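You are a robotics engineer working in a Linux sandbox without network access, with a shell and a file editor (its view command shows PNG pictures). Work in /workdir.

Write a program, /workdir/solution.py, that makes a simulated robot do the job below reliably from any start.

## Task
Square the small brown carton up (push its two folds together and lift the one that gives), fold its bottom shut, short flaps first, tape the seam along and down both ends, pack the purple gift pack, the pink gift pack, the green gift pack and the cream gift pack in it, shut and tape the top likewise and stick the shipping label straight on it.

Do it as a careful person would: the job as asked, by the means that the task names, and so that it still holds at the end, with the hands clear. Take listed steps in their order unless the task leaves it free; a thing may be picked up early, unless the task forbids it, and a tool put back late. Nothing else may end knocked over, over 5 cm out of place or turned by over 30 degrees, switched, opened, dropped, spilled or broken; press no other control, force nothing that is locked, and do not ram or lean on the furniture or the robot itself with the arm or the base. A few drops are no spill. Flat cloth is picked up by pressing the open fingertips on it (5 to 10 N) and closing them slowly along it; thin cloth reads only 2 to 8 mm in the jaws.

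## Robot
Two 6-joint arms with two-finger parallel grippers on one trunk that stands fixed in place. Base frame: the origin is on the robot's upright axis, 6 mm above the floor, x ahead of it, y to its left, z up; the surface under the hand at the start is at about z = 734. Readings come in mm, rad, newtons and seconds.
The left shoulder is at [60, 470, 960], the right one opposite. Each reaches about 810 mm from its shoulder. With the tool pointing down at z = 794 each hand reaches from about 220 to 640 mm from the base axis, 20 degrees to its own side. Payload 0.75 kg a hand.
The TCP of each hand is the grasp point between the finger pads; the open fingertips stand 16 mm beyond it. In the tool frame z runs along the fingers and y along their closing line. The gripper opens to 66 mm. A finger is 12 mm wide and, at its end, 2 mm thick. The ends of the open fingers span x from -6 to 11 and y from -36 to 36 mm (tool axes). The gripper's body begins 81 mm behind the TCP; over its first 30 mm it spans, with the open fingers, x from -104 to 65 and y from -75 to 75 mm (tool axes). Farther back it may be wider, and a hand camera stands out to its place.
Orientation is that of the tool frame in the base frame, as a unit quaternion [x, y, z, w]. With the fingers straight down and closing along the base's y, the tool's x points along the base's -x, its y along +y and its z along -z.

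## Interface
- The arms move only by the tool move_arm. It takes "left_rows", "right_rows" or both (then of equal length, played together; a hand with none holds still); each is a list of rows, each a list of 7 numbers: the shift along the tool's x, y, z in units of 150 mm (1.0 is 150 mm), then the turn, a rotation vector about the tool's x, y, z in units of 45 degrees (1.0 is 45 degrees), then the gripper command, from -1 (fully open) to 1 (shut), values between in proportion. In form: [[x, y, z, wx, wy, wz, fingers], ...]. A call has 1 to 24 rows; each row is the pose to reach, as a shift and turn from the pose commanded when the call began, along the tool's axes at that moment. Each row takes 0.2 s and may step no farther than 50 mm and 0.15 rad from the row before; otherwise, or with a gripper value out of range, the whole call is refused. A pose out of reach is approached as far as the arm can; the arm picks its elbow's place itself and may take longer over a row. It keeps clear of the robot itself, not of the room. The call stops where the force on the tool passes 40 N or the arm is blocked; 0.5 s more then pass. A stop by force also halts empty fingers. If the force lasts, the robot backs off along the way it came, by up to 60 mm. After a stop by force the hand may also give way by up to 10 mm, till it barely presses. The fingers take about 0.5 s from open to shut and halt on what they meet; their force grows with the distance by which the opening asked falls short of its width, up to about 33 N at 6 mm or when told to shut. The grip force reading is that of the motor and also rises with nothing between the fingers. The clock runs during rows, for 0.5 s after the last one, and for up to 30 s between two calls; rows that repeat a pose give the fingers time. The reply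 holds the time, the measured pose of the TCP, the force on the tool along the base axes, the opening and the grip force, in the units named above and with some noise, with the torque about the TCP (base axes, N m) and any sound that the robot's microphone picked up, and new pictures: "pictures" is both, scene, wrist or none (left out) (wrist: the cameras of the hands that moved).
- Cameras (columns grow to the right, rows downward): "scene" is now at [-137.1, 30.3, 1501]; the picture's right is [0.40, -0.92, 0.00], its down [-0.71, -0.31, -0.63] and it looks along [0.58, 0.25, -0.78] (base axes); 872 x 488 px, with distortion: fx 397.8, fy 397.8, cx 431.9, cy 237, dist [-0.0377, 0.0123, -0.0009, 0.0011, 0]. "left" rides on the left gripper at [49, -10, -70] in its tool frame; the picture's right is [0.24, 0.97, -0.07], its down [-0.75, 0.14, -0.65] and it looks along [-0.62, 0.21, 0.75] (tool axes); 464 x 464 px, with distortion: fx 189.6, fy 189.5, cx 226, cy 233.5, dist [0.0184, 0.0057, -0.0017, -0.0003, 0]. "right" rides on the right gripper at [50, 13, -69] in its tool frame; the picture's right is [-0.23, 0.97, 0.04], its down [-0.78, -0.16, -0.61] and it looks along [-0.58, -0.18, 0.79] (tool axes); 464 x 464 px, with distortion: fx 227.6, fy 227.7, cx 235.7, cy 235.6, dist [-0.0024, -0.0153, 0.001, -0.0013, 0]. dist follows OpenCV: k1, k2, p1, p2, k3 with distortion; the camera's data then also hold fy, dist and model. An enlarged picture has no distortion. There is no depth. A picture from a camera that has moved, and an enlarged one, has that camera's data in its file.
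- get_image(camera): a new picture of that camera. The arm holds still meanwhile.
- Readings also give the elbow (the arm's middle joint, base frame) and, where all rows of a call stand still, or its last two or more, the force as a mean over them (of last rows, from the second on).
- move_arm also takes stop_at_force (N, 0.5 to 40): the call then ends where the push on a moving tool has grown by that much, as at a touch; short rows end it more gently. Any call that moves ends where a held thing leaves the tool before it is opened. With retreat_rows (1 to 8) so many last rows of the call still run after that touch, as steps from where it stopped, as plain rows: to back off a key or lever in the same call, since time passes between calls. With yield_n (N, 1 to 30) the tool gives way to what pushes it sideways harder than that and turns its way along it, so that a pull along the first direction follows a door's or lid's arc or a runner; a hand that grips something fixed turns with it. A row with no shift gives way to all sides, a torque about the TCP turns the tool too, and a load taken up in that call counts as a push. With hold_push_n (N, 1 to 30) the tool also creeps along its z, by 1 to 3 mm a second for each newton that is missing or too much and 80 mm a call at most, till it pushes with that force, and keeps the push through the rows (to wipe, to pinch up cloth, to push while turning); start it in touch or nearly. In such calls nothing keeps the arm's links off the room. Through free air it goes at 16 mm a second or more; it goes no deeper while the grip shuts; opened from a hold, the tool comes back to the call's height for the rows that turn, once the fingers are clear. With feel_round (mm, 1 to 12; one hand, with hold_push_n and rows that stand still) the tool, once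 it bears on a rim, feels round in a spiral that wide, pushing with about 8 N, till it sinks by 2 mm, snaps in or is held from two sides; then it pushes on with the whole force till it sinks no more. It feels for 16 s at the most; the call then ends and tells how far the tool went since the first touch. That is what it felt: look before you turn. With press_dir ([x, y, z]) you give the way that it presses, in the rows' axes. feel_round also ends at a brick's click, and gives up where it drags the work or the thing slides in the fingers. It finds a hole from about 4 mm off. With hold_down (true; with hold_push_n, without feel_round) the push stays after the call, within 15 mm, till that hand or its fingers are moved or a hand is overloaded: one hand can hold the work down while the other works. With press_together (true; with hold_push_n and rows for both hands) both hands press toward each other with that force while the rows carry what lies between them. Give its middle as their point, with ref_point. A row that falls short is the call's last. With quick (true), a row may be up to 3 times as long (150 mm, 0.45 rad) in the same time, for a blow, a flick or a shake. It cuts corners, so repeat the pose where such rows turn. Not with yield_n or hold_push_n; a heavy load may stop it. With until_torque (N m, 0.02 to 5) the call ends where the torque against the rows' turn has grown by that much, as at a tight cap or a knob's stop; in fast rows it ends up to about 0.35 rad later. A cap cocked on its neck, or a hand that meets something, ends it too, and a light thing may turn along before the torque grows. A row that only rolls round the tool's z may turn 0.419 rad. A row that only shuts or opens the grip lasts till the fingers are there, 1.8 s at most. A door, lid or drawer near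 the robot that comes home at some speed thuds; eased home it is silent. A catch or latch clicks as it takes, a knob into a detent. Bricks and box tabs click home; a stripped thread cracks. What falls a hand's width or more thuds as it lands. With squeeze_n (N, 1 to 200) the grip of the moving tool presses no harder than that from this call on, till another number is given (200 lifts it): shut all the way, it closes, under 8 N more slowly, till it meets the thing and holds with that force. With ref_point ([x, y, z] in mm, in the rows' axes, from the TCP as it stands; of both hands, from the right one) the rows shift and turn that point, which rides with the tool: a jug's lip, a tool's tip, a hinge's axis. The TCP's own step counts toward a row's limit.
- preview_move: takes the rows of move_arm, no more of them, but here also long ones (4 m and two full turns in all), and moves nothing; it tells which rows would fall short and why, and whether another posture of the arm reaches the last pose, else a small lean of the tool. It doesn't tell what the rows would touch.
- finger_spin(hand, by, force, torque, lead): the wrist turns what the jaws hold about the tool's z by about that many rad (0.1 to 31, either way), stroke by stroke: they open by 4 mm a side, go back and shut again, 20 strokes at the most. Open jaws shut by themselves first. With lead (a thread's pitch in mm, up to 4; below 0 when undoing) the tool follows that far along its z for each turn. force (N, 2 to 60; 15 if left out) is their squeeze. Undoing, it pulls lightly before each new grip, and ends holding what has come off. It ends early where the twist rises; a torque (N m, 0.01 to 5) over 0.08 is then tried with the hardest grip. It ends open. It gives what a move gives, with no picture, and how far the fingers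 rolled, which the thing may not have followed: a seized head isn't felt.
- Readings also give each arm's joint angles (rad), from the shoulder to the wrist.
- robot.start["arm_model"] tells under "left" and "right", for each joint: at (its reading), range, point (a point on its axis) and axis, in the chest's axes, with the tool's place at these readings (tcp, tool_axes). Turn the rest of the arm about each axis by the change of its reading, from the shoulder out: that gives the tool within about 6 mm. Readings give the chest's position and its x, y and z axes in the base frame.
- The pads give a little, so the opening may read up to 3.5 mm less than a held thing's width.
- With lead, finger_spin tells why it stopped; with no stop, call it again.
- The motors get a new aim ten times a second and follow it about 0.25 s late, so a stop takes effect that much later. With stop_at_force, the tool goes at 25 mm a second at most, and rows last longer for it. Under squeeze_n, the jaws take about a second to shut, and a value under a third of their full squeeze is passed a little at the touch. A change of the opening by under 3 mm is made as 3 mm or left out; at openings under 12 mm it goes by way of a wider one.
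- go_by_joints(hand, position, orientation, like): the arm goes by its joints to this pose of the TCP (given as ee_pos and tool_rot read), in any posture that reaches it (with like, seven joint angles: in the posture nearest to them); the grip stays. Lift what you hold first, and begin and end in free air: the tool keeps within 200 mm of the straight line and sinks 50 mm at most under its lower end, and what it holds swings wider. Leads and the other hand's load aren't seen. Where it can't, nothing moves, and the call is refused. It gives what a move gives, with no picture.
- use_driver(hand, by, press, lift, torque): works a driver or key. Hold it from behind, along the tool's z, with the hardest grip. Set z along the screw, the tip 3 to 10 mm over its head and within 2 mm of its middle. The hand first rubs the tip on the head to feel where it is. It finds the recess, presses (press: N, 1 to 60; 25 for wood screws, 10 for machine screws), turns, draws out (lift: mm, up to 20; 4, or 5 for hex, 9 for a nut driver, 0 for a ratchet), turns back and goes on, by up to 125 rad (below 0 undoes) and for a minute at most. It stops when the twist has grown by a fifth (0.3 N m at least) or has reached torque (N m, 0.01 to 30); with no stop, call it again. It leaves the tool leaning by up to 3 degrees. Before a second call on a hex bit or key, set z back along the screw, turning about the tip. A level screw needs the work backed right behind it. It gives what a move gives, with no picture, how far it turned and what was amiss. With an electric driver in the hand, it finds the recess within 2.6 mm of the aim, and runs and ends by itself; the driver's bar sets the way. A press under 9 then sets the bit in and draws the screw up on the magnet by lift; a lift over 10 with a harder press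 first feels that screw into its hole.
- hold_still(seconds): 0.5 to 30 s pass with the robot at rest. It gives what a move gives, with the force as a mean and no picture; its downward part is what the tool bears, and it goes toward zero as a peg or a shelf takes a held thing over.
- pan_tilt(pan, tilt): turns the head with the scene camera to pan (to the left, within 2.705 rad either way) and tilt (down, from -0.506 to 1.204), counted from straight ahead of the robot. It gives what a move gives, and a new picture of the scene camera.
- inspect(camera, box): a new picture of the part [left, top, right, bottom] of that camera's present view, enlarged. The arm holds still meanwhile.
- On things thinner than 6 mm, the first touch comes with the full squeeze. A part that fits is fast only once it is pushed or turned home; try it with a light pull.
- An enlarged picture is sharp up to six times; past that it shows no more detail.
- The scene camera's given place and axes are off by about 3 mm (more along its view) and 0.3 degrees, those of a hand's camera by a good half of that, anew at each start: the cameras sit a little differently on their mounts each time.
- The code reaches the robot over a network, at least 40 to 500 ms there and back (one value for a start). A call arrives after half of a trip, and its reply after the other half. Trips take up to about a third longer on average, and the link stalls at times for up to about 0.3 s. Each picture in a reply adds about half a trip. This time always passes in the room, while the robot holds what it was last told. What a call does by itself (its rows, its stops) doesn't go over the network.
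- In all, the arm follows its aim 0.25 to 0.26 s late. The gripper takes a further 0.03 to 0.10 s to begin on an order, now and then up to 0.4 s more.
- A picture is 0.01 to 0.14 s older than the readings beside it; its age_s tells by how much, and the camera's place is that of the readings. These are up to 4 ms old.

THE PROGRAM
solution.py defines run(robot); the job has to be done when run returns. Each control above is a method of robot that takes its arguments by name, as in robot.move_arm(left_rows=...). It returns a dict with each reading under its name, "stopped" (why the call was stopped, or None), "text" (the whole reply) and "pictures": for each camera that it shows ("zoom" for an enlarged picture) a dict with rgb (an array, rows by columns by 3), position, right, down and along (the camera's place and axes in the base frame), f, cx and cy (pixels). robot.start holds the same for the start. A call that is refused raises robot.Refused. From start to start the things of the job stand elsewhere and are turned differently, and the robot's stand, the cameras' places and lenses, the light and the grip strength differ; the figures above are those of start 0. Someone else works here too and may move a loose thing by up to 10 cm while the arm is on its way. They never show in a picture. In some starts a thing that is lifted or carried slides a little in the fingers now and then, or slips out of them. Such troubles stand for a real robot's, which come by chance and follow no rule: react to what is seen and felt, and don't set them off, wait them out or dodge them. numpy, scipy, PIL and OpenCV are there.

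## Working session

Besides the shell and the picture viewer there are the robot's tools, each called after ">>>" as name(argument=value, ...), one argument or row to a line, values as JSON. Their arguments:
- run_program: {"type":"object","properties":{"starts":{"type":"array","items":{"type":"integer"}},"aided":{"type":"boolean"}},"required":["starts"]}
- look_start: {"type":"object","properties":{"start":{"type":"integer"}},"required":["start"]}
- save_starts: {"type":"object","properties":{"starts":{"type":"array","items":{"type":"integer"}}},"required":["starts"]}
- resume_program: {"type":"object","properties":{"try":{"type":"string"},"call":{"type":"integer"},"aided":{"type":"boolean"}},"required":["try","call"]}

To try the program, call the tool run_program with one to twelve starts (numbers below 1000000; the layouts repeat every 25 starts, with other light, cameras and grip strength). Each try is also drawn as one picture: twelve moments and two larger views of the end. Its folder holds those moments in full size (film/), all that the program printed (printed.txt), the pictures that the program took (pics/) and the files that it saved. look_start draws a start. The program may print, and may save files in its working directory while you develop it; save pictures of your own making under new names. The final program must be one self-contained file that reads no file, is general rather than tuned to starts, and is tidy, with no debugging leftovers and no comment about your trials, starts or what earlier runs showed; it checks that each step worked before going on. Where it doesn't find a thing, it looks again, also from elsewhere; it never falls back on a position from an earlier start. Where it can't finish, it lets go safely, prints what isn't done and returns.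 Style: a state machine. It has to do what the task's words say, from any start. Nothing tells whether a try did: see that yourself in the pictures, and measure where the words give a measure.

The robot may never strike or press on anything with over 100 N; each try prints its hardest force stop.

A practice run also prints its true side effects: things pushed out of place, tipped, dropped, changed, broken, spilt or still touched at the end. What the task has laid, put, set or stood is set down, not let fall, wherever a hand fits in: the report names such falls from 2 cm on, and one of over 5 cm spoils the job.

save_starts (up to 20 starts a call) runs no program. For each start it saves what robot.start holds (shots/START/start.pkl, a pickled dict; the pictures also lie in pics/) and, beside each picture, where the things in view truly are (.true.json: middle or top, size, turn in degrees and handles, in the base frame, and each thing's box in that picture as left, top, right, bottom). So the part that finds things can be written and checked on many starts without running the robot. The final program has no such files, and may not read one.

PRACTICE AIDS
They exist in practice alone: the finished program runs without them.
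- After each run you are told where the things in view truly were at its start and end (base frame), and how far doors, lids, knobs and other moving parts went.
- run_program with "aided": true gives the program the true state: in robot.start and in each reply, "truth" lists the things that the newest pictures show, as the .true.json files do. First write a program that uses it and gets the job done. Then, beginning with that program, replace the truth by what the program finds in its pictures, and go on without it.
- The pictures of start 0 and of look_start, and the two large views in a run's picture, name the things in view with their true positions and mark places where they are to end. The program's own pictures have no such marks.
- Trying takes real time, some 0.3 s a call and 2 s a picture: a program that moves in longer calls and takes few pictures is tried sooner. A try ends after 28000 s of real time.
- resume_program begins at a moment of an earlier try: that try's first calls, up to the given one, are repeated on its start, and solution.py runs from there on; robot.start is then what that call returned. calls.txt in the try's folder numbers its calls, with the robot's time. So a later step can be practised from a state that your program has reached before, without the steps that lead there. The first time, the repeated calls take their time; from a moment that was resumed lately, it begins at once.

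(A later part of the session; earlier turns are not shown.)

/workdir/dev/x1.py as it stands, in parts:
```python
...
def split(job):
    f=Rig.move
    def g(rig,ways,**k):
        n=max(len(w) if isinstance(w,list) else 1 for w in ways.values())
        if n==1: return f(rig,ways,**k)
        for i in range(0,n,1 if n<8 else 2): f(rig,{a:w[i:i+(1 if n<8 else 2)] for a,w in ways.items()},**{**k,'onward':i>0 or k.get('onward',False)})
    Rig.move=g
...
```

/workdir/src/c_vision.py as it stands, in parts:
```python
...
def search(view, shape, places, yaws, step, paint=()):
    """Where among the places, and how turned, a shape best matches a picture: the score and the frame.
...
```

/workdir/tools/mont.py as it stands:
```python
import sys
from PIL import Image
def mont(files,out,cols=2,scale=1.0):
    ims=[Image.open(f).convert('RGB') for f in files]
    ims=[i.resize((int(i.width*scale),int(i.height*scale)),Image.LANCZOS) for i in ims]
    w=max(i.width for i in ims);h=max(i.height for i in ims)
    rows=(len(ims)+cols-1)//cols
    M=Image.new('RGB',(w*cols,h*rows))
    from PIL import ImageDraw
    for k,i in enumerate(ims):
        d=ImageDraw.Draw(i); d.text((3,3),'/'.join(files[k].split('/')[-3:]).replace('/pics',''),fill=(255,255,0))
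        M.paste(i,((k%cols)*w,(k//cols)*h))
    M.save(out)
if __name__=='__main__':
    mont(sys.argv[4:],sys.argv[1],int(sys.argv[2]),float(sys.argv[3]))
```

```bash
cd /workdir && cat tools/o.sh tools/f.sh tools/v.sh tools/go.sh; cat dev/d.py | head -150
```

```text
#!/bin/bash
# o.sh run from [lines]
sed -E 's/ ERR \[-?[0-9],-?[0-9],-?[0-9]\] yaw-?0\.[0-9] th-?[012]\.[0-9] \[-?[0-9],-?[0-9],-?[0-9],-?[0-9]\]//g;s/ #[0-9]+[fpgl]0\.[0-9]+//g' /workdir/runs/$1/out.txt | awk -v a=$2 '/^@/{n=substr($1,2)+0} n>=a' | cut -c1-${W:-190} | head -${3:-40}
#!/bin/bash
# f.sh from to : calls of the newest run
cd /workdir; R=${R:-$(ls -d runs/*_start* | tail -1)}
awk -v a=$1 -v b=$2 '/^#/{n=substr($1,2)+0} n>=a&&n<=b' $R/full.txt | grep -v -E 'inspect|get_image' | sed "${Q:-s/ q\[[^]]*\]//g}" | sed 's/ move_arm//;s/ t=[0-9.]*//;s/ w6[0-9.]*//g;s/(the readings.*//' | cut -c1-150
#!/bin/bash
# v.sh cols scale [glob...]  montage of the newest run's own pictures
cd /workdir; R=${R:-$(ls -d runs/*_start* | tail -1)}; c=$1; sc=$2; shift; shift
if [ $# = 0 ]; then f=$(ls $R/my/*.png); else f=""; for a in "$@"; do f="$f $(ls $R/my/$a*.png)"; done; fi
rm -f v/a.png; python3 tools/mont.py v/a.png $c $sc $f
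#!/bin/bash
# go.sh "main args" ["extra code"]
printf "import sys; sys.path.insert(0,'/workdir/dev')\nfrom d import *\n%s\nrun=main(%s)\n" "$2" "$1" > /workdir/solution.py
"""harness for the real program: logs calls, pictures, fits and pickles the job at each state"""
import sys,time,copyreg,traceback; sys.path.insert(0,'/workdir/dev')
import h
from h import *
class Tap:
    def __init__(s,robot,n=0):
        s.r=robot; s.start=robot.start; s.Refused=robot.Refused; s.n=n; s.T={}; s.new={}; s.job=None; s.full=open('full.txt','w',buffering=1); os.makedirs('my',exist_ok=True); s.peak=0; s.pics=True
    def __reduce__(s): return (int,())
    def __getattr__(s,name):
        def f(**k):
            fr=[x for x in traceback.extract_stack() if x.filename.endswith('g_job.py')]
            r=getattr(s.r,name)(**k); s.n+=1; arms=s.job.rig.arms
            if 'left_ee_pos' in r:
                for a in arms: a.read(r); s.peak=max(s.peak,np.linalg.norm(a.force))
            if r.get('pictures'): s.new={t['name']:t for t in r.get('truth') or []}; s.T.update(s.new)
            for n,c in r.get('pictures',{}).items() if s.pics else ():
                Image.fromarray(c['rgb']).save(f'my/{s.n:03d}_{n}.png',compress_level=1)
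                json.dump({**{a:(b.tolist() if hasattr(b,'tolist') else b) for a,b in c.items() if a!='rgb'},'shift':s.job.eyes.shift.tolist(),'state':getattr(s.job.state,'__name__',''),'arms':{a.side:dict(p=a.reading.p.tolist(),R=a.reading.R.tolist(),q=a.joints.tolist(),w=a.width,off=a.camera_offset.tolist()) for a in arms},'truth':s.new},open(f'my/{s.n:03d}_{n}.json','w'))
            print(f"#{s.n} L{fr[-1].lineno if fr else 0} {name}",*[f"{a.side[0]} p{I(a.pose.p)} F{I(a.force)} w{a.width} s{a.squeeze:.0f} q{I(np.degrees(a.joints))}" for a in arms if a.side+'_rows' in k or k.get('hand')==a.side],file=s.full)
            if name not in('inspect','get_image'):
                ex=[l[:160] for l in r['text'].split('\n') if not l.startswith(('time_s','left_','right_','chest','head pan','left joints allow','right joints allow','stops so far'))]
                if ex:
                    print('   !!',ex,file=s.full); ex=[l for l in ex if 'as much as was asked' not in l and not re.fullmatch('heard:( rip,?| snap,?)+',l)]
                    if ex: print(f'   #{s.n} L{fr[-1].lineno if fr else 0} !!',*[re.sub(r'\(the readings.*|; the commanded.*|, approached as far as the arm can','',l) for l in ex])
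            if name=='go_by_joints': print(f'   #{s.n} swing')
            return r
        return f
NOTE=[]
def watch(tap):
    def wrap(name,fmt):
        f=getattr(h,name); f=getattr(f,'inner',f)
        def g(*a,**k):
            r=f(*a,**k)
            try: NOTE.append(f'#{tap.n}'+fmt(r,*a))
            except Exception as e: NOTE.append(f'#{tap.n}{name}?{type(e).__name__}')
            return r
        g.inner=f; setattr(h,name,g)
    def near(F):
        c=[(np.linalg.norm(F@o-vec(*t['centre'])),F@o-t['centre']) for n,t in tap.new.items() if 'centre' in t and 'goal' not in n for o in [vec(-37,-10,0) if 'gun' in n else vec(0,0,-t['size'][2]/2) if 'pack' in n else vec(0,0,0)]]
        c=[x for x in c if x[0]<60]
        return I(min(c,key=lambda x:x[0])[1]) if c else ''
    def cart(r,*a):
        o=f'C{r[1]:.2f} '+cstr(r[0])
        if 'small brown carton' in tap.new:
            t=truecarton(tap.new,r[0]); e=np.abs(np.r_[r[0].frame.p-t.frame.p,2*wrapped(r[0].frame.yaw-t.frame.yaw),r[0].corner-t.corner,(vec(*r[0].upper)-t.upper)*.7])
            o=f'C{r[1]:.2f}'+(I(r[0].upper) if a[3] else '')+(f'th{t.corner:.0f}' if abs(t.corner-90)>4 else '')+(' ERR '+cstr(r[0],t) if e.max()>9 else '')
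        return o
    def held(r,views,shape,frame,pivot,*a):
        d=frame.inverse()@r[0]; o=f'H{r[1]:.2f}{I(d@pivot-pivot)}{I(np.degrees(rotvec(d.R)))}'
        if len(shape)>1 and 'red tape gun' in tap.new: o+='rollerErr'+I(r[0]@Gun.ROLLER-truegun(tap.new['red tape gun'],r[0])@(Gun.ROLLER+(37,10,0)))
        return o+(near(r[0]) if len(shape)==1 else '')
    wrap('find_tape',lambda r,*a:'T'+''.join('.<>#'[a+2*b] for a,b in r).replace('#####','='))
    wrap('label_stands_out',lambda r,*a:f'X{r:.2f}'); wrap('find_stuck_label',lambda r,v,p:f'X{r[1]:.2f}{I((p.inverse()@r[0]).p)}yaw{(p.inverse()@r[0]).yaw:.1f}')
    wrap('find_band',lambda r,*a:f'B{r[0]},{r[1]:.2f}'); wrap('find_carton',cart); wrap('find_held',held)
    wrap('slide',lambda r,*a:f'S{r[1]:.2f}'+near(r[0]))
    wrap('find_lying_carton',lambda r,*a:f'Ly{r[2]:.2f} th{r[1]:.0f}'+near(r[0]))
    wrap('calibrate',lambda r,*a:f'cal{r[2]:.2f} '+' '.join(str(np.degrees(z)).replace('  ',' ') for z in r[0].values())+I(r[1]))
    for n in('find_flat_carton','find_pack','find_gun','find_label'): wrap(n,lambda r,*a,n=n:f'{n[5]}{r[0]:.2f}')
def states(run):
    Job.check_bottom_short_flaps=Job.fold_top_flaps=Job.survey
    return pickle.load(open(sorted(glob.glob(f'/workdir/runs/{run}*/job.pkl'))[0],'rb'))
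def main(resume=None,until=None,hook=None):
    def run(robot):
        sys.stdout=open('out.txt','w',buffering=1); tap=Tap(robot,resume[1] if resume else 0); log={}
        if resume:
            log={k:v for k,v in states(resume[0]).items() if k<=tap.n}; job=pickle.loads(log[tap.n]); job.rig.robot=tap
        else: job=Job(tap)
        tap.job=job; watch(tap); job.bench.__dict__.setdefault('gape',2.0)
        try:
            if hook: hook(job)
            while True:
                w=job.eyes.wide
                if w: job.eyes.wide=copy.copy(w); job.eyes.wide.tones=None
                log[tap.n]=pickle.dumps(job); job.eyes.wide=w; pickle.dump(log,open('job.pkl','wb'))
                if not job.state or job.state.__name__==until or sum(job.failures.values())>getattr(job,'most',6): break
                n,name,t0=tap.n,job.state.__name__,time.process_time(); tap.peak=0; NOTE.clear()
                try: job.step()
                finally: print(f'@{n} {name} F{tap.peak:.0f} {time.process_time()-t0:.0f}s',*NOTE)
            print(f'@{tap.n} END',job.to_do[:1])
        except Exception: print(traceback.format_exc()[-900:])
    return run
def wristview(p):
    """the view that Eyes.wrist gave for a logged picture"""
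    c=loadpic(p); side=p[:-4].split('_')[-1]; A=c['arms'][side]; arm=Arm(side,pickle.load(open('/workdir/shots/0/start.pkl','rb'))); arm.motors=np.array(A['q']); arm.width=A['w']
    return View(c,arm.pose@Pose(A['off'])@Pose(A['p'],A['R']).inverse(),arm.finger_blocks()),c,arm
```

```bash
cd /workdir && export R=runs/121_start29; Q='s/xx//' tools/f.sh 55 71;  Q='s/xx//' tools/f.sh 316 333; cat $R/printed.txt | tail -20 | cut -c1-300; tools/o.sh 121_start29 0 8
```

```text
#58 L724 l p[282,468,1080] F[2,0,-3] s0 q[-2,-27,112,2,93,0]
#59 L725 l p[515,160,830] F[-6,4,1] s0 q[32,41,74,8,55,-52]
#61 L727 l p[535,168,778] F[1,-1,2] s0 q[30,48,71,9,51,-55]
#62 L728 l p[534,167,776] F[3,-1,3] w42.2 s12 q[30,48,71,9,51,-56]
#63 L732 l p[517,178,832] F[8,-4,-4] w42.2 s12 q[30,39,76,9,55,-55]
#64 L54 r p[282,-467,1084] F[1,0,-3] s0 q[-4,-25,110,5,96,-1]
#65 L777 l p[512,325,1022] F[2,0,1] w10.9 s0 q[15,7,93,9,55,-55]
   !! ['heard: thud', 'stopped in row 7 (left hand): the held thing left the tool; the commanded pose is now the measured one']
#66 L54 r p[281,-467,1084] F[-1,0,-1] s0 q[-4,-25,110,5,96,-1]
#67 L56 l p[492,337,1098] F[1,0,-3] w0.0 s0 q[14,1,86,9,67,-55]
#68 L57 l p[283,471,1080] F[6,0,2] w0.0 s0 q[0,-26,112,0,93,0]
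#71 L54 r p[281,-467,1084] F[-1,-1,0] s0 q[-4,-25,110,5,96,-1]
#316 L636 r p[282,-470,1077] F[4,0,3] s0 q[0,-26,112,0,94,0]
#318 L660 l p[280,471,1079] F[4,0,3] w0.0 s23 q[-1,-27,112,1,94,-1] r p[282,-471,1077] F[4,0,3] w0.0 s23 q[0,-26,112,0,94,0]
#319 L662 l p[601,450,1124] F[-6,1,-1] w0.0 s23 q[7,2,97,-38,22,-28]
#320 L662 go_by_joints l p[666,312,1098] F[-7,2,2] w0.0 s23 q[11,18,90,-59,-13,-40]
#321 L662 l p[462,118,912] F[-8,2,2] w0.0 s23 q[20,50,73,-102,-90,-68]
#322 L662 r p[448,-359,948] F[1,0,2] w0.0 s23 q[18,-7,130,-15,17,-56]
#323 L662 go_by_joints r p[443,-275,921] F[1,1,4] w0.0 s23 q[25,1,136,-18,-13,-80]
#324 L662 r p[324,-160,916] F[1,1,3] w0.0 s23 q[37,14,148,-30,-64,-116]
#325 L663 l p[443,83,851] F[-3,2,2] w0.0 s23 q[24,57,72,-99,-85,-73] r p[335,-136,871] F[-2,-2,5] w0.0 s23 q[40,26,142,-25,-69,-120]
   !! ["right hand out of reach, approached as far as the arm can: row 4 (row 4: the arm would meet the robot's body; short by 19.0 mm and 0.0 rad)"]
#326 L56 r p[310,-189,920] F[3,2,-6] w0.0 s23 q[32,10,154,-35,-65,-116]
#327 L57 r p[422,-295,933] F[0,-1,-5] w0.0 s23 q[21,-5,142,-35,-16,-72]
#328 L57 go_by_joints r p[439,-380,933] F[0,0,-4] w0.0 s23 q[16,-7,133,-18,17,-55]
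#329 L57 r p[283,-470,1076] F[1,1,-4] w0.0 s23 q[0,-26,112,0,94,0]
#330 L56 l p[464,129,879] F[0,-1,-4] w0.0 s24 q[19,53,73,-103,-90,-71]
#331 L57 l p[675,290,1067] F[8,-1,-2] w0.0 s23 q[11,23,88,-64,-19,-43]
#332 L57 go_by_joints l p[646,414,1076] F[7,-3,-2] w0.0 s24 q[8,12,94,-45,12,-33]
#333 L57 l p[286,471,1076] F[6,0,2] w0.0 s24 q[0,-25,112,0,93,0]
@0 survey F6 3s #7S0.69 #17S0.85 #19S0.68
@19 calibrate_arms F7 9s #39cal0.71 [-0.7 -0.6 0.4 1.8 -0.7 1. ] [-1.8 1. -1.5 3.6 2.  0.5][-1,-2,-5] #41S0.69
   #65 L777 !! heard: thud stopped in row 7 (left hand): the held thing left the tool
letting go: stopped in row 7 (left hand): the held thing left the tool
clear_packs: the green gift pack did not get out of the way
@41 clear_packs F11 5s #43S0.69 #53S0.85 #55S0.68 #60S0.56
@71 clear_packs F8 5s #73S0.68 #83S0.83 #85S0.68 #90S0.81
@102 place_carton F13 4s #106S0.63 #114S0.69 #124S0.84 #126S0.68
```

```bash
cd /workdir && tools/o.sh 121_start51 270 40 | cut -c1-200; export R=runs/121_start51; Q='s/xx//' tools/f.sh 350 391
```

```text
@275 pack_gift F5 1s #276C0.70 [381,12,791] yaw65.1 th91.1 [0,-1,-30,-28] #281S0.20
@285 pack_gift F9 2s #286C0.69 [381,12,791] yaw65.1 th91.1 [0,-1,-30,-28] #292S0.76 #297C0.68 [382,12,791] yaw64.8 th91.5 [0,0,-30,-29] #299H0.79[0,0,-2][0,4,0] #305S0.78
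@307 pack_gift F14 2s #308C0.71 [381,12,791] yaw65.0 th91.3 [0,-1,-30,-28] #313S0.79 #318C0.67 [381,12,791] yaw64.9 th91.4 [0,-1,-30,-28] #320H0.79[-1,0,2][0,0,0] #326S0.78
@329 pack_gift F14 2s #330C0.66 [381,12,791] yaw65.0 th91.6 [0,0,-30,-28] #335S0.83 #340C0.62 [381,12,791] yaw64.9 th91.6 [0,0,-30,-29] #342H0.71[-6,-1,4][0,0,-1] #347S0.77
   #358 L732 !! stopped in row 5 (left hand): the held thing left the tool
pack_gift: stopped in row 5 (left hand): the held thing left the tool
@349 pack_gift F20 1s #350C0.69 [382,12,791] yaw65.0 th92.1 [0,1,-30,-28] #355S0.73
pack_gift: the cream gift pack is not between the fingers
@362 pack_gift F20 1s #363C0.66 [381,12,792] yaw65.0 th91.7 [0,0,-30,-28] #368S0.78
pack_gift: the left hand does not reach there
@373 pack_gift F5 1s #374C0.67 [381,12,792] yaw64.9 th91.7 [0,0,-30,-28]
pack_gift: the left hand does not reach there
@379 pack_gift F4 1s #380C0.68 [381,12,792] yaw65.0 th91.6 [0,0,-30,-28]
pack_gift: the left hand does not reach there
@385 pack_gift F4 1s #386C0.67 [381,12,792] yaw65.0 th91.8 [0,0,-30,-28]
@391 END ['pack the cream gift pack']
#353 L724 l p[281,471,1078] F[3,-1,2] s0 q[0,-26,112,0,94,0]
#354 L725 l p[701,311,810] F[-11,2,2] s0 q[11,62,38,12,59,-92]
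#356 L727 l p[710,306,770] F[-16,5,10] s2 q[11,66,39,13,51,-93]
#357 L728 l p[712,305,769] F[-10,2,7] w56.0 s12 q[11,67,38,13,51,-94]
#358 L732 l p[698,308,806] F[-9,1,-1] w32.5 s0 q[11,59,47,13,51,-94]
   !! ['stopped in row 5 (left hand): the held thing left the tool; the commanded pose is now the measured one']
#359 L54 r p[283,-472,1077] F[1,1,0] s0 q[0,-25,112,0,94,0]
#360 L54 l p[699,308,806] F[-2,0,0] w33.8 s0 q[11,59,47,13,50,-94]
#361 L56 l p[681,321,889] F[12,-3,-1] w33.8 s0 q[10,46,55,13,53,-94]
#362 L57 l p[278,474,1078] F[5,0,3] w33.8 s0 q[-1,-28,113,0,93,-1]
#366 L724 l p[276,475,1079] F[4,0,2] s0 q[-1,-28,113,0,93,-1]
#367 L725 l p[709,307,830] F[-12,2,0] s0 q[11,59,42,13,54,-93]
#369 L727 l p[723,304,803] F[-10,2,17] s0 q[11,65,37,14,52,-95]
#370 L728 l p[720,303,788] F[2,-1,9] w0.0 s20 q[11,66,38,14,50,-95]
#371 L54 r p[283,-472,1077] F[0,0,-1] s0 q[0,-25,112,0,94,0]
#372 L56 l p[702,316,870] F[10,-2,-2] w0.0 s20 q[10,51,50,14,51,-96]
#373 L57 l p[281,471,1080] F[4,0,2] w0.0 s20 q[0,-27,112,0,93,0]
#377 L724 l p[279,472,1080] F[4,0,2] s0 q[-1,-28,113,0,93,0]
#378 L54 r p[283,-472,1077] F[0,1,0] s0 q[0,-25,112,0,94,0]
#379 L54 l p[279,472,1080] F[4,0,2] s0 q[-1,-28,113,0,93,0]
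#383 L724 l p[279,472,1080] F[3,1,2] s0 q[-1,-28,113,0,93,0]
#384 L54 r p[283,-472,1077] F[0,0,0] s0 q[0,-25,112,0,94,0]
#385 L54 l p[279,472,1080] F[4,0,1] s0 q[-1,-28,113,0,93,0]
#389 L724 l p[279,472,1080] F[4,-1,2] s0 q[-1,-28,113,0,93,0]
#390 L54 r p[283,-472,1077] F[0,0,-2] s0 q[0,-25,112,0,94,0]
#391 L54 l p[279,472,1080] F[4,0,2] s0 q[-1,-28,113,0,93,0]
```

```bash
cd /workdir && export R=runs/121_start51; ls $R/my | awk -F_ '$1>=349' | grep png | tr '\n' ' '; tools/v.sh 3 0.9 352_ 355_ 365_ 368_ 376_ 281_; tools/o.sh 121_start51 0 6; Q='s/xx//' tools/f.sh 275 292
```

```text
350_zoom.png 351_scene.png 352_zoom.png 355_left.png 363_zoom.png 364_scene.png 365_zoom.png 368_left.png 374_zoom.png 375_scene.png 376_zoom.png 380_zoom.png 381_scene.png 382_zoom.png 386_zoom.png 387_scene.png 388_zoom.png @0 survey F6 4s #7S0.55 #17S0.80 #19S0.84
@19 calibrate_arms F6 8s #39cal0.56 [-0.2 -0.7 0.6 2.9 -2.1 2.1] [-0.  0.2 0. -1.8 1.5 -1.7][1,-7,7] #41S0.59
@41 clear_packs F0 4s #43S0.58 #53S0.81 #55S0.84
@55 place_carton F18 4s #59S0.58 #67S0.58 #77S0.81 #79S0.84
@79 open_carton F24 0s #83S0.58
@109 check_opened F5 2s #112Ly0.59 th18
#279 L724 l p[283,471,1077] F[4,0,2] s0 q[0,-26,112,0,94,0]
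#280 L725 l p[357,334,813] F[1,0,3] s0 q[18,16,122,16,47,-120]
#282 L54 r p[283,-472,1076] F[2,0,-4] s0 q[0,-25,112,0,94,0]
#283 L54 l p[357,334,812] F[2,0,3] s0 q[18,16,122,16,47,-120]
#284 L56 l p[362,343,884] F[0,-1,-4] s0 q[16,7,118,13,61,-117]
#285 L57 l p[283,469,1077] F[0,0,-2] s0 q[0,-25,112,0,94,0]
#289 L724 l p[283,470,1077] F[1,-1,-3] s0 q[0,-26,112,0,94,0]
#290 L725 l p[370,392,821] F[2,0,2] s0 q[8,14,122,14,50,-124]
#291 L725 l p[368,390,811] F[1,0,2] s0 q[8,16,123,14,48,-129]
```

View /workdir/v/a.png

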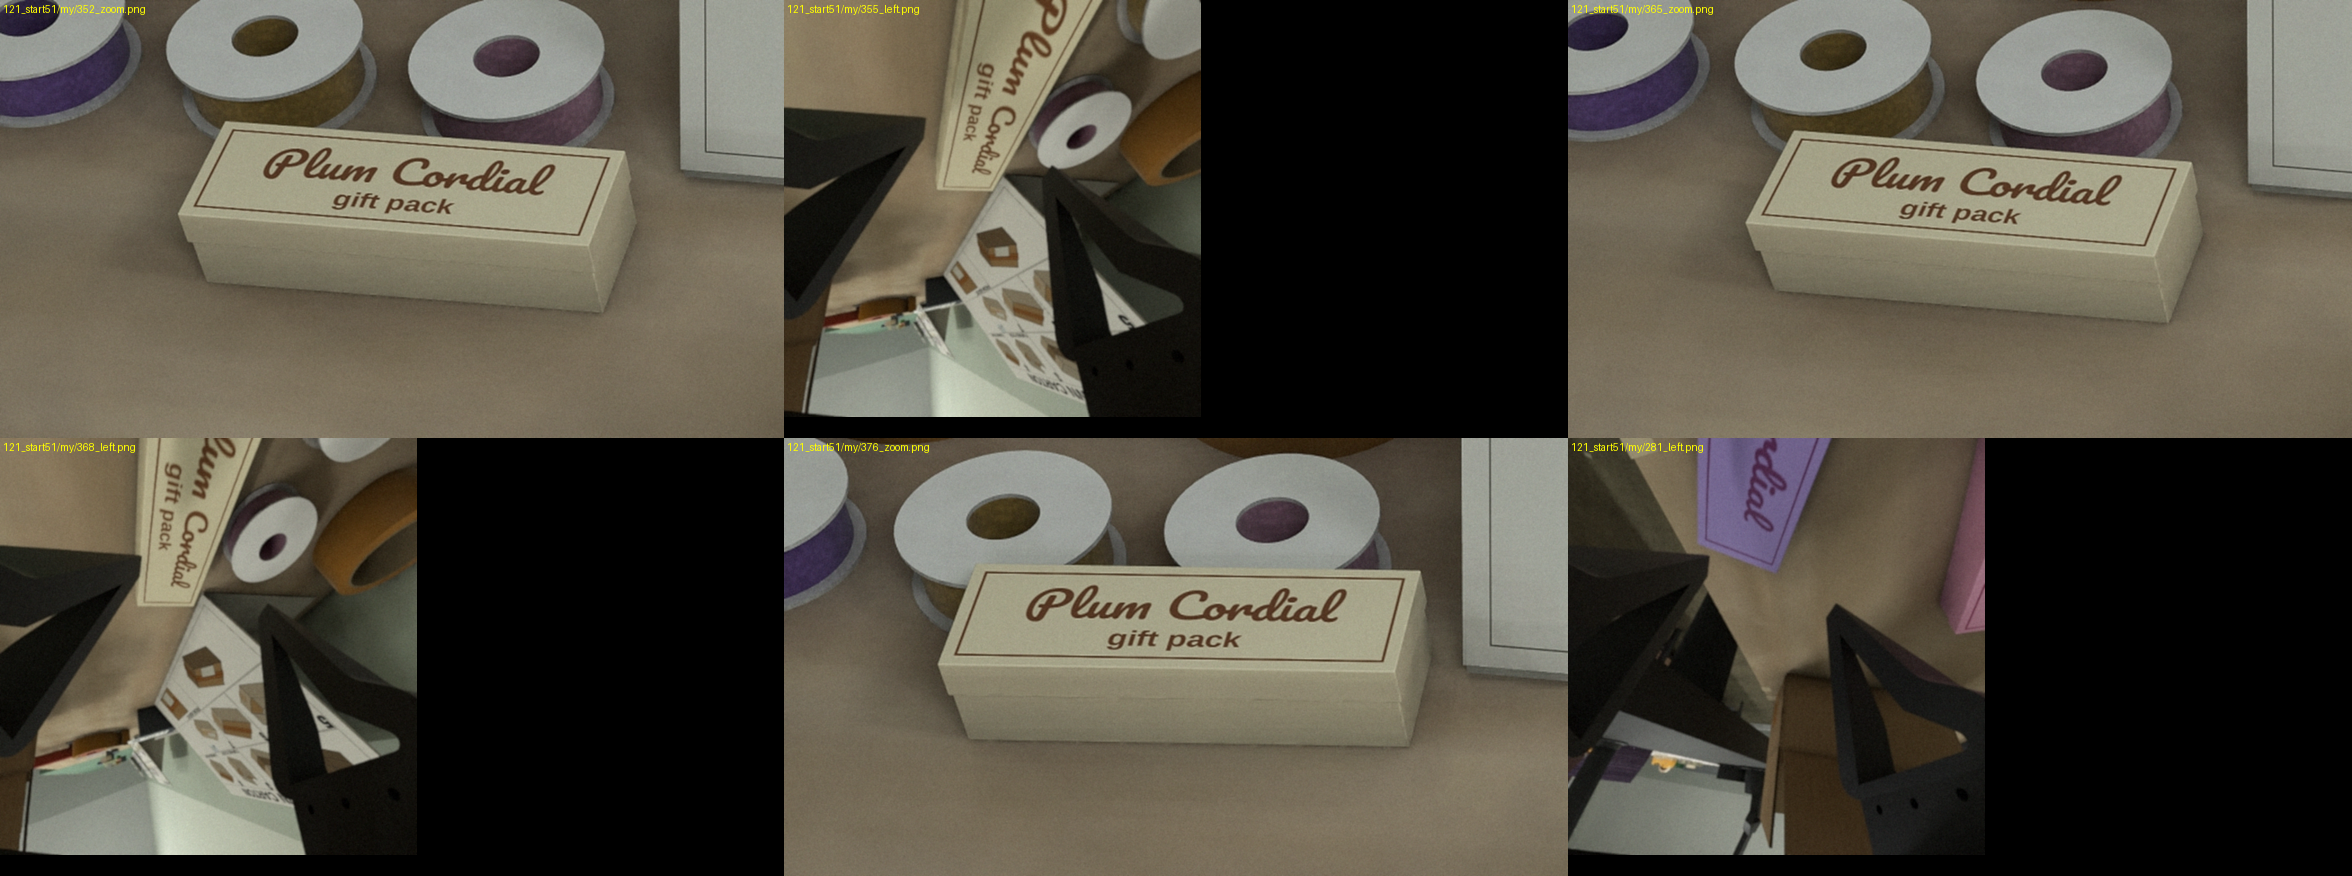

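```bash
cd /workdir && export R=runs/121_start29; ls $R/my | awk -F_ '$1>=55 && $1<100' | grep png | tr '\n' ' '; tools/v.sh 3 0.8 056_ 057_ 060_ 069_ 070_ 090_; Q='s/xx//' tools/f.sh 86 102; cat tools/slips.py; grep -h -B4 'left the tool' runs/1[01]*_start*/full.txt runs/12*_start*/full.txt | grep -E '^#|left the' | grep -E ' l p|left hand' | cut -c1-110 | tail -50
```

```text
055_zoom.png 056_scene.png 057_zoom.png 060_left.png 069_scene.png 070_zoom.png 072_scene.png 073_zoom.png 074_scene.png 075_zoom.png 076_scene.png 077_zoom.png 078_scene.png 079_zoom.png 080_scene.png 081_zoom.png 082_scene.png 083_zoom.png 084_scene.png 085_zoom.png 086_scene.png 087_zoom.png 090_left.png #88 L724 l p[282,471,1080] F[0,0,-1] s0 q[0,-26,112,0,94,0]
#89 L725 l p[388,294,828] F[0,0,2] s0 q[22,16,119,17,42,-84]
#91 L727 l p[391,295,777] F[1,0,3] s0 q[22,23,119,21,34,-88]
#92 L728 l p[390,295,776] F[2,0,6] w45.4 s12 q[22,24,120,21,33,-89]
#93 L732 l p[372,304,833] F[5,-2,-5] w45.4 s12 q[22,12,123,17,41,-84]
#94 L54 r p[281,-467,1084] F[0,0,0] s0 q[-4,-25,110,5,96,-1]
#95 L777 l p[420,400,877] F[2,-1,-4] w45.4 s12 q[12,6,120,-4,45,39]
#96 L777 l p[402,450,827] F[1,1,2] w45.4 s12 q[10,15,121,-16,47,111]
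#97 L777 l p[406,450,777] F[0,-1,3] w45.4 s12 q[10,22,121,-19,39,115]
#98 L54 l p[406,450,777] F[1,0,3] s0 q[10,22,121,-19,38,115]
#99 L56 l p[406,439,854] F[0,0,-5] s0 q[12,11,119,-15,51,111]
#100 L57 l p[281,469,1077] F[2,-1,-4] s0 q[0,-27,112,1,93,0]
import re,glob,sys,collections
T=collections.OrderedDict()
for R in sorted(glob.glob('/workdir/runs/*')):
    try: O=open(R+'/out.txt').read(); F=open(R+'/full.txt').read()
    except FileNotFoundError: continue
    if not re.search(r'^@0 survey',O,re.M): continue
    s=int(R.split('start')[1]); t=T.setdefault(s,[0,0,[]])
    t[0]+=len(re.findall(r'^@\d+ take_gun',O,re.M)); t[1]+=len(re.findall(r'^@\d+ pack_gift',O,re.M))
    t[2]+=[R[14:17]+':'+a+('' if 'left' in b else '/'+b[:5]) for a,b in re.findall(r'^([a-z_ ]+): .*(left the tool|slipped|askew)',O,re.M)]
for s,t in sorted(T.items()): print(s,*t)
#65 L749 move_arm l p[460,414,853] F[7,-1,-4] w46.0 q[11,18,108,-7,50,48]
#66 L749 move_arm l p[401,484,819] F[6,0,-3] w45.8 q[4,17,119,-15,49,104]
#67 L749 move_arm l p[405,483,797] F[2,0,2] w29.7 q[4,20,120,-17,44,106]
   !! ['stopped in row 6 (left hand): the held thing left the tool; the commanded pose is now the measured one
#319 L703 move_arm l p[296,332,772] F[2,-1,3] w65.6 q[23,13,143,31,21,-87]
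#320 L704 move_arm l p[296,332,770] F[0,0,2] w45.1 q[23,13,143,31,21,-88]
#321 L708 move_arm l p[281,342,829] F[5,-2,-5] w45.1 q[22,-2,144,19,34,-75]
#322 L726 move_arm l p[383,281,969] F[0,0,0] w10.2 q[20,-3,114,23,57,-73]
   !! ['stopped in row 7 (left hand): the held thing left the tool; the commanded pose is now the measured one
#62 L728 move_arm l p[534,167,776] F[3,-1,3] w42.2 s12 q[30,48,71,9,51,-56]
#63 L732 move_arm l p[517,178,832] F[8,-4,-4] w42.2 s12 q[30,39,76,9,55,-55]
#65 L777 move_arm l p[512,325,1022] F[2,0,1] w10.9 s0 q[15,7,93,9,55,-55]
   !! ['heard: thud', 'stopped in row 7 (left hand): the held thing left the tool; the commanded pose is now t
#345 L727 move_arm l p[267,404,774] F[3,1,3] w65.8 s0 q[7,9,148,26,27,-127]
#346 L728 move_arm l p[267,403,773] F[2,-1,1] w48.9 s13 q[7,10,148,26,27,-127]
#347 L732 move_arm l p[251,409,831] F[1,0,0] w0.0 s2 q[6,-6,149,17,42,-117]
   !! ['stopped in row 7 (left hand): the held thing left the tool; the commanded pose is now the measured one
#356 L727 move_arm l p[710,306,770] F[-16,5,10] w66.0 s2 q[11,66,39,13,51,-93]
#357 L728 move_arm l p[712,305,769] F[-10,2,7] w56.0 s12 q[11,67,38,13,51,-94]
#358 L732 move_arm l p[698,308,806] F[-9,1,-1] w32.5 s0 q[11,59,47,13,51,-94]
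   !! ['stopped in row 5 (left hand): the held thing left the tool; the commanded pose is now the measured one
```

View /workdir/v/a.png

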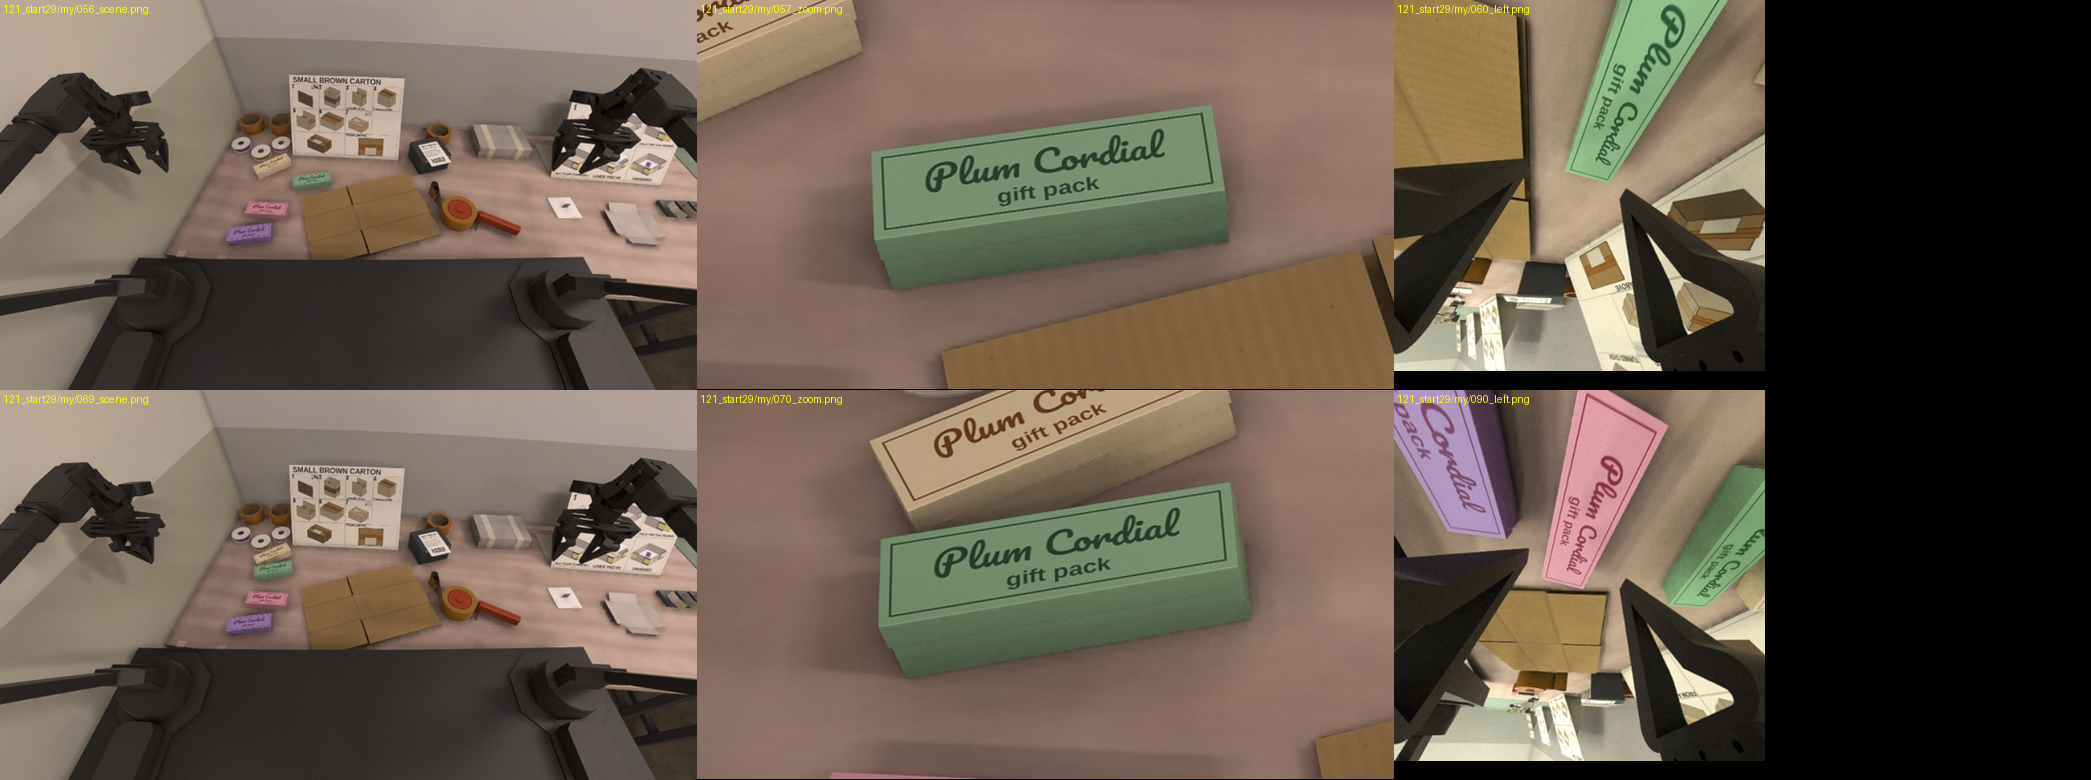

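```bash
cd /workdir; grep -h -B1 "robot's body" runs/*/full.txt 2>/dev/null | cut -c1-260 | grep -v '^--' | tail -24; cat dev/h.py | head -40
```

```text
#29 t=50.0 move_arm l p[230,82,853] e[-35,10,38] F[0,-1,2] w65.9 q[83,21,115,-55,49,23]
   !! ["left hand out of reach, approached as far as the arm can: row 5 (row 5: the arm would meet the robot's body; short by 5.0 mm and 0.0 rad)"]
#215 L0 move_arm r p[236,-180,765] F[-3,-3,4] w0.0 q[52,19,144,136,17,-68]
   !! ["right hand out of reach, approached as far as the arm can: row 4 (row 4: the arm would meet the robot's body; short by 6.0 mm and 0.0 rad)"]
#262 L0 move_arm l p[344,256,804] F[-4,0,0] w0.0 q[21,21,123,45,45,-35] r p[187,-167,841] F[0,0,4] w0.0 q[68,0,144,-7,8,96]
   !! ["right hand out of reach, approached as far as the arm can: row 6 (row 6: the arm would meet the robot's body; short by 8.0 mm and 0.017 rad)"]
#264 L0 move_arm r p[187,-167,841] F[-1,-1,1] w0.0 q[68,0,144,-7,8,95]
   !! ["right hand out of reach, approached as far as the arm can: row 1 (row 1: the arm would meet the robot's body; short by 12.0 mm and 0.105 rad)"]
#308 L0 move_arm l p[343,258,826] F[3,0,-4] w0.0 q[20,18,122,41,50,-31] r p[155,-141,849] F[-1,0,2] w0.0 q[77,0,143,-45,9,145]
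   !! ["right hand out of reach, approached as far as the arm can: row 10 (row 10: the arm would meet the robot's body; short by 12.0 mm and 0.017 rad)"]
#311 L0 move_arm l p[339,266,832] F[1,0,3] w0.0 q[27,13,123,24,44,-10] r p[171,-132,847] F[-2,-8,9] w0.0 q[72,3,138,-3,12,97]
   !! ["right hand out of reach, approached as far as the arm can: row 6 (row 6: the arm would meet the robot's body; short by 6.0 mm and 0.0 rad)"]
#370 L0 move_arm l p[250,159,758] F[-1,3,3] w0.0 q[56,22,134,68,5,10]
   !! ["left hand out of reach, approached as far as the arm can: row 6 (row 6: the arm would meet the robot's body; short by 5.0 mm and 0.0 rad)"]
#371 L0 move_arm l p[250,159,758] F[-2,3,2] w0.0 q[56,22,134,68,5,10]
   !! ["left hand out of reach, approached as far as the arm can: row 1 (row 1: the arm would meet the robot's body; short by 4.0 mm and 0.0 rad)"]
#626 L649 move_arm l p[350,166,881] F[-5,1,2] w0.0 s23 q[18,33,118,-92,-80,-95] r p[277,-122,889] F[-2,-2,5] w0.0 s24 q[43,21,146,-34,-69,-118]
   !! ["right hand out of reach, approached as far as the arm can: row 1 (row 1: the arm would meet the robot's body; short by 7.0 mm and 0.0 rad)"]
#416 L649 move_arm l p[418,119,880] F[-6,4,3] w0.0 s21 q[21,46,89,-99,-84,-79] r p[312,-134,886] F[-2,-2,4] w0.0 s21 q[41,22,145,-27,-68,-119]
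   !! ["right hand out of reach, approached as far as the arm can: row 2 (row 2: the arm would meet the robot's body; short by 3.0 mm and 0.0 rad)"]
#325 L663 move_arm l p[443,83,851] F[-3,2,2] w0.0 s23 q[24,57,72,-99,-85,-73] r p[335,-136,871] F[-2,-2,5] w0.0 s23 q[40,26,142,-25,-69,-120]
   !! ["right hand out of reach, approached as far as the arm can: row 4 (row 4: the arm would meet the robot's body; short by 19.0 mm and 0.0 rad)"]
#344 L663 move_arm l p[447,92,867] F[-2,1,2] w0.0 s23 q[23,54,73,-100,-86,-72] r p[334,-138,872] F[-2,-2,4] w0.0 s23 q[40,26,143,-25,-69,-120]
   !! ["right hand out of reach, approached as far as the arm can: row 3 (row 3: the arm would meet the robot's body; short by 4.0 mm and 0.0 rad)"]
"""development harness: loads src/*.py into one namespace and adds logging and resuming"""
import sys,os,glob,pickle,json
from PIL import Image
for _f in sorted(glob.glob('/workdir/src/*.py')): exec(compile(open(_f).read(),_f,'exec'))
from scipy.optimize import least_squares
from lib import proj,ray,hit,load
np.set_printoptions(precision=1,suppress=True,linewidth=200)
I=lambda x:str(np.round(x).astype(int).tolist()).replace(' ','')
class Dev(Rig):
    def __init__(s,robot,resume=None):
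        sys.stdout=open('out.txt','w',buffering=1); os.makedirs('my',exist_ok=True); s.full=open('full.txt','w',buffering=1)
        s.n=0; s.T={}; s.new=[]; s.m={}; s.log={}; s.robot=robot
        if resume:
            s.log=pickle.load(open(glob.glob(f'/workdir/runs/{resume[0]}*/log.pkl')[0],'rb')); s.n=resume[1]
            s.log={k:v for k,v in s.log.items() if k<=s.n}; s.__dict__.update(pickle.loads(s.log[s.n]))
        else: Rig.__init__(s,robot)
        for t in robot.start.get('truth') or []: s.T[t['name']]=t
    def save(s):
        d={k:v for k,v in s.__dict__.items() if k not in('robot','log','full','n')}
        d['scene']={k:(v if k!='rgb' else np.broadcast_to(np.uint8(0),v.shape)[:,:,:0]) for k,v in s.scene.items()}
        s.log[s.n]=pickle.dumps(d)
    def end(s): s.save(); pickle.dump(s.log,open('log.pkl','wb'))
    def line(s,a):
        return f"{a.side[0]} p{I(a.pose.p)} e{I(a.reading.p-a.command.p)} F{I(a.force)} w{a.width} q{I(np.degrees(a.joints))}"
    def call(s,name,**k):
        s.save(); r=Rig.call(s,name,**k); s.n+=1; s.heard=getattr(s,'heard',[])+[w for l in re.findall('heard: (.*)',r['text']) for w in l.split(', ')]
        for n,c in r.get('pictures',{}).items():
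            Image.fromarray(c['rgb']).save(f'my/{s.n:03d}_{n}.png',compress_level=1)
            json.dump({**{a:(b.tolist() if hasattr(b,'tolist') else b) for a,b in c.items() if a!='rgb'},'arms':{a.side:dict(p=a.reading.p.tolist(),R=a.reading.R.tolist(),q=a.joints.tolist(),w=a.width) for a in s.arms.values()},'truth':{t['name']:t for t in r.get('truth') or []}},open(f'my/{s.n:03d}_{n}.json','w'))
        if r.get('pictures'): s.new=r.get('truth') or []
        for t in s.new: s.T[t['name']]=t
        print(f"#{s.n} t={r.get('time_s')} {name}",*[s.line(a) for a in s.arms.values() if a.side+'_rows' in k or k.get('hand')==a.side],file=s.full)
        if name not in('inspect','get_image'):
            ex=[l[:200] for l in r['text'].split('\n') if not l.startswith(('time_s','left_','right_','chest','head pan','left joints allow','right joints allow','stops so far'))]
            if ex:
                print('   !!',ex,file=s.full)
                if not('stop_at_force' in k and len(ex)==1): print(f'#{s.n}   !!',ex)
        return r
    def show(s,tag='',*arms): print(f'#{s.n} {tag}',' | '.join(s.line(a) for a in arms or s.arms.values()))
    def snap(s,P,half=200,key='carton'):
```

```bash
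cd /workdir && cat > tools/packs.py <<'E'
import re,glob,sys,numpy as np
rows=[]
for R in sorted(glob.glob('/workdir/runs/*_start*')):
    if int(R.split('/')[-1][:3])<int(sys.argv[1]): continue
    try: L=[l for l in open(R+'/full.txt') if l[0]=='#']
    except FileNotFoundError: continue
    for a,b,c,d in zip(L,L[1:],L[2:],L[3:]):
        if 'get_image' in a and all(' l p[' in x and ' r p[' not in x for x in(b,c,d)):
            g=lambda l:(eval(re.search(r' p(\[.*?\])',l)[1]),eval(re.search(r' F(\[.*?\])',l)[1]),float(re.search(r' w([\d.]+)',l)[1]),eval(re.search(r' q(\[.*?\])',l)[1]))
            B,C,D=g(b),g(c),g(d)
            if B[2]>63 and C[2]<62 and B[0][2]<815: rows.append((B[0],R[14:],b.split()[0],B[1],C[2],D[2],180-B[3][1]-B[3][2]-B[3][4]))
rows.sort(key=lambda r:r[0][0]); print(len(rows))
for r in rows:
    if r[0][0]>600 or r[0][0]<275 or r[3][2]>7 or abs(r[4]-r[5])>1.5: print(*r)
E
python3 tools/packs.py 98; ls shots | wc -l
```

```text
114
[249, 325, 755] 116_start27 #327 [-1, 1, 5] 48.5 47.5 -8
[252, 321, 756] 121_start52 #329 [2, 0, 3] 48.5 47.8 -8
[258, 375, 767] 121_start32 #284 [2, -1, 2] 49.3 49.3 -2
[261, 371, 767] 098_start7 #304 [1, 0, 3] 49.2 49.2 -1
[262, 405, 776] 121_start34 #357 [2, -1, 3] 48.9 48.9 -4
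[266, 310, 760] 106_start33 #289 [2, -1, 3] 44.6 44.8 0
[267, 404, 774] 121_start34 #345 [3, 1, 3] 48.9 0.0 -4
[270, 404, 777] 102_start9 #347 [2, 0, 3] 48.7 48.7 -5
[270, 319, 772] 106_start31 #326 [1, -1, 3] 46.2 46.2 8
[591, 307, 760] 121_start51 #336 [-8, 1, 8] 49.0 48.8 2
[601, 323, 776] 106_start29 #394 [2, 1, 2] 46.4 46.4 13
[605, 327, 757] 106_start33 #332 [2, -1, 2] 45.6 45.6 13
[610, 356, 754] 121_start50 #329 [-3, 1, 3] 44.7 44.7 11
[613, 352, 754] 104_start0 #329 [-2, 0, 1] 44.8 44.8 12
[614, 355, 757] 116_start25 #329 [3, 0, 2] 44.8 44.5 12
[657, 221, 758] 106_start28 #312 [-13, 5, 4] 47.4 47.4 14
[663, 214, 773] 098_start3 #300 [-5, 2, 3] 50.2 50.2 19
[664, 357, 769] 106_start30 #354 [2, 0, 3] 54.4 52.6 6
[665, 195, 773] 121_start35 #285 [-5, 2, 6] 53.0 49.4 23
[668, 200, 772] 104_start10 #311 [-7, 4, 7] 53.3 49.7 23
[707, 309, 769] 104_start1 #344 [-18, 4, 11] 55.9 52.2 23
[710, 309, 767] 116_start26 #424 [-20, 5, 11] 55.9 52.1 23
[710, 306, 770] 121_start51 #356 [-16, 5, 10] 56.0 32.5 24
32
```

```bash
cd /workdir && export R=runs/121_start36; Q='s/xx//' tools/f.sh 57 66; Q='s/xx//' tools/f.sh 86 93; tools/o.sh 121_start36 19 8; echo; for r in runs/121_start* runs/116_start* runs/106_start*; do grep -h -E '^#[0-9]+ L(10[0-9]) move_arm l .* r p' $r/full.txt | sed -n '2p' | sed 's/ move_arm//;s/ w0.0 s[0-9]*//g;s/ q\[[^]]*\]//g' ; done
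```

```text
#61 L98 l p[288,474,1080] F[0,1,-4] w0.0 s20 q[1,-26,112,-2,92,5] r p[286,-470,1077] F[5,1,1] w0.0 s17 q[-1,-25,111,1,94,-2]
#62 L99 l p[327,224,835] F[2,-1,3] w0.0 s20 q[41,11,124,5,36,66]
#63 L99 r p[477,-64,826] F[-10,-8,0] w0.0 s17 q[41,56,45,10,78,11]
#65 L101 l p[328,223,791] F[2,-2,2] w0.0 s20 q[41,18,125,6,27,64] r p[477,-63,779] F[2,1,2] w0.0 s18 q[41,60,47,10,72,9]
#66 L102 l p[327,202,768] F[-4,11,18] w0.0 s19 q[42,24,121,13,26,40] r p[379,-116,771] F[11,3,7] w0.0 s17 q[45,36,96,12,40,28]
#86 L98 l p[282,470,1080] F[1,-1,-3] w0.0 s20 q[0,-26,112,0,94,0] r p[282,-471,1076] F[6,0,2] w0.0 s18 q[0,-26,112,0,94,0]
#87 L99 l p[315,189,834] F[2,0,2] w0.0 s20 q[45,15,119,9,39,42]
#88 L99 r p[336,-141,828] F[-4,-4,1] w0.0 s17 q[47,23,105,10,46,36]
#90 L101 l p[314,188,789] F[2,-2,2] w0.0 s20 q[45,21,120,11,32,40] r p[336,-141,785] F[2,0,2] w0.0 s17 q[47,28,107,12,38,34]
#91 L102 l p[314,188,768] F[0,-1,0] w0.0 s19 q[45,24,120,13,28,38] r p[336,-138,772] F[-3,-2,0] w0.0 s0 q[47,30,107,12,36,33]
   !! ['stopped in row 7 (right hand): the force on the tool passed its limit at 47 N 
#92 L56 r p[338,-148,847] F[0,0,-4] w0.0 s0 q[46,20,106,10,47,35]
#93 L57 r p[284,-470,1079] F[4,0,3] w0.0 s0 q[-1,-26,111,0,94,0]
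@19 calibrate_arms F9 8s #44cal0.69 [ 1.1 0.2 0.1 -2.6 -2.  4.5] [-0.4 0.8 -0.7 0.6 -0.3 -1.7][1,9,2] #46S0.70
@46 clear_packs F0 4s #48S0.71 #58S0.86 #60S0.84
   #91 L102 !! stopped in row 7 (right hand): the force on the tool passed its limit at 47 N 
place_carton: stopped in row 7 (right hand): the force on the tool passed its limit at 47 N (the readings are from after the stop)
@60 place_carton F22 4s #64S0.66 #73S0.60 #83S0.85 #85S0.84 #89S0.57
@95 clear_packs F0 4s #97S0.62 #107S0.86 #109S0.84
@109 place_carton F10 4s #113S0.55 #121S0.60 #131S0.86 #133S0.84
@133 open_carton F26 0s #137S0.60

#108 L102 l p[363,184,771] F[-4,2,7] r p[363,-138,770] F[-3,-6,11]
#61 L102 l p[337,191,765] F[-4,12,18] r p[333,-129,768] F[5,5,3]
#61 L102 l p[351,167,772] F[-6,9,14] r p[347,-151,774] F[-1,1,1]
#65 L102 l p[355,185,769] F[6,-4,1] r p[355,-133,774] F[7,2,3]
#66 L102 l p[327,202,768] F[-4,11,18] r p[379,-116,771] F[11,3,7]
#62 L102 l p[332,197,757] F[6,0,3] r p[305,-118,762] F[6,4,0]
#61 L102 l p[353,163,762] F[2,-3,5] r p[351,-158,764] F[-7,-11,12]
#63 L102 l p[355,200,755] F[8,0,4] r p[325,-117,758] F[5,4,1]
#62 L102 l p[333,198,757] F[7,1,4] r p[308,-117,764] F[6,4,3]
#61 L102 l p[353,162,760] F[2,-4,2] r p[350,-154,762] F[-7,-7,10]
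#62 L102 l p[357,201,755] F[9,2,7] r p[327,-117,757] F[4,4,3]
#61 L102 l p[337,191,765] F[-4,13,18] r p[333,-129,768] F[5,5,3]
#61 L102 l p[351,169,772] F[-7,11,14] r p[349,-151,774] F[2,3,2]
#65 L102 l p[355,185,769] F[7,-4,1] r p[354,-133,773] F[7,2,1]
#66 L102 l p[327,202,769] F[-4,11,19] r p[378,-116,771] F[9,4,7]
#64 L101 l p[344,201,815] F[-1,0,-4] w0.0 r p[321,-122,823] F[0,0,-4] w0.0
#66 L101 l p[350,170,828] F[0,0,-5] w0.0 r p[349,-157,831] F[-1,-1,-4] w0.0
#97 L101 l p[349,197,835] F[-1,-2,-5] w0.0 r p[348,-127,841] F[-1,-1,-3] w0.0
#67 L101 l p[349,169,833] F[-1,0,-4] w0.0 r p[348,-155,840] F[0,0,-4] w0.0
#80 L101 l p[349,168,832] F[-1,1,-4] w0.0 r p[348,-156,838] F[-1,-1,-4] w0.0
#63 L101 l p[329,191,828] F[-2,0,-5] w0.0 r p[327,-134,832] F[0,0,-5] w0.0
#66 L101 l p[350,129,823] F[-1,0,-5] w0.0 r p[347,-193,826] F[0,0,-4] w0.0
```

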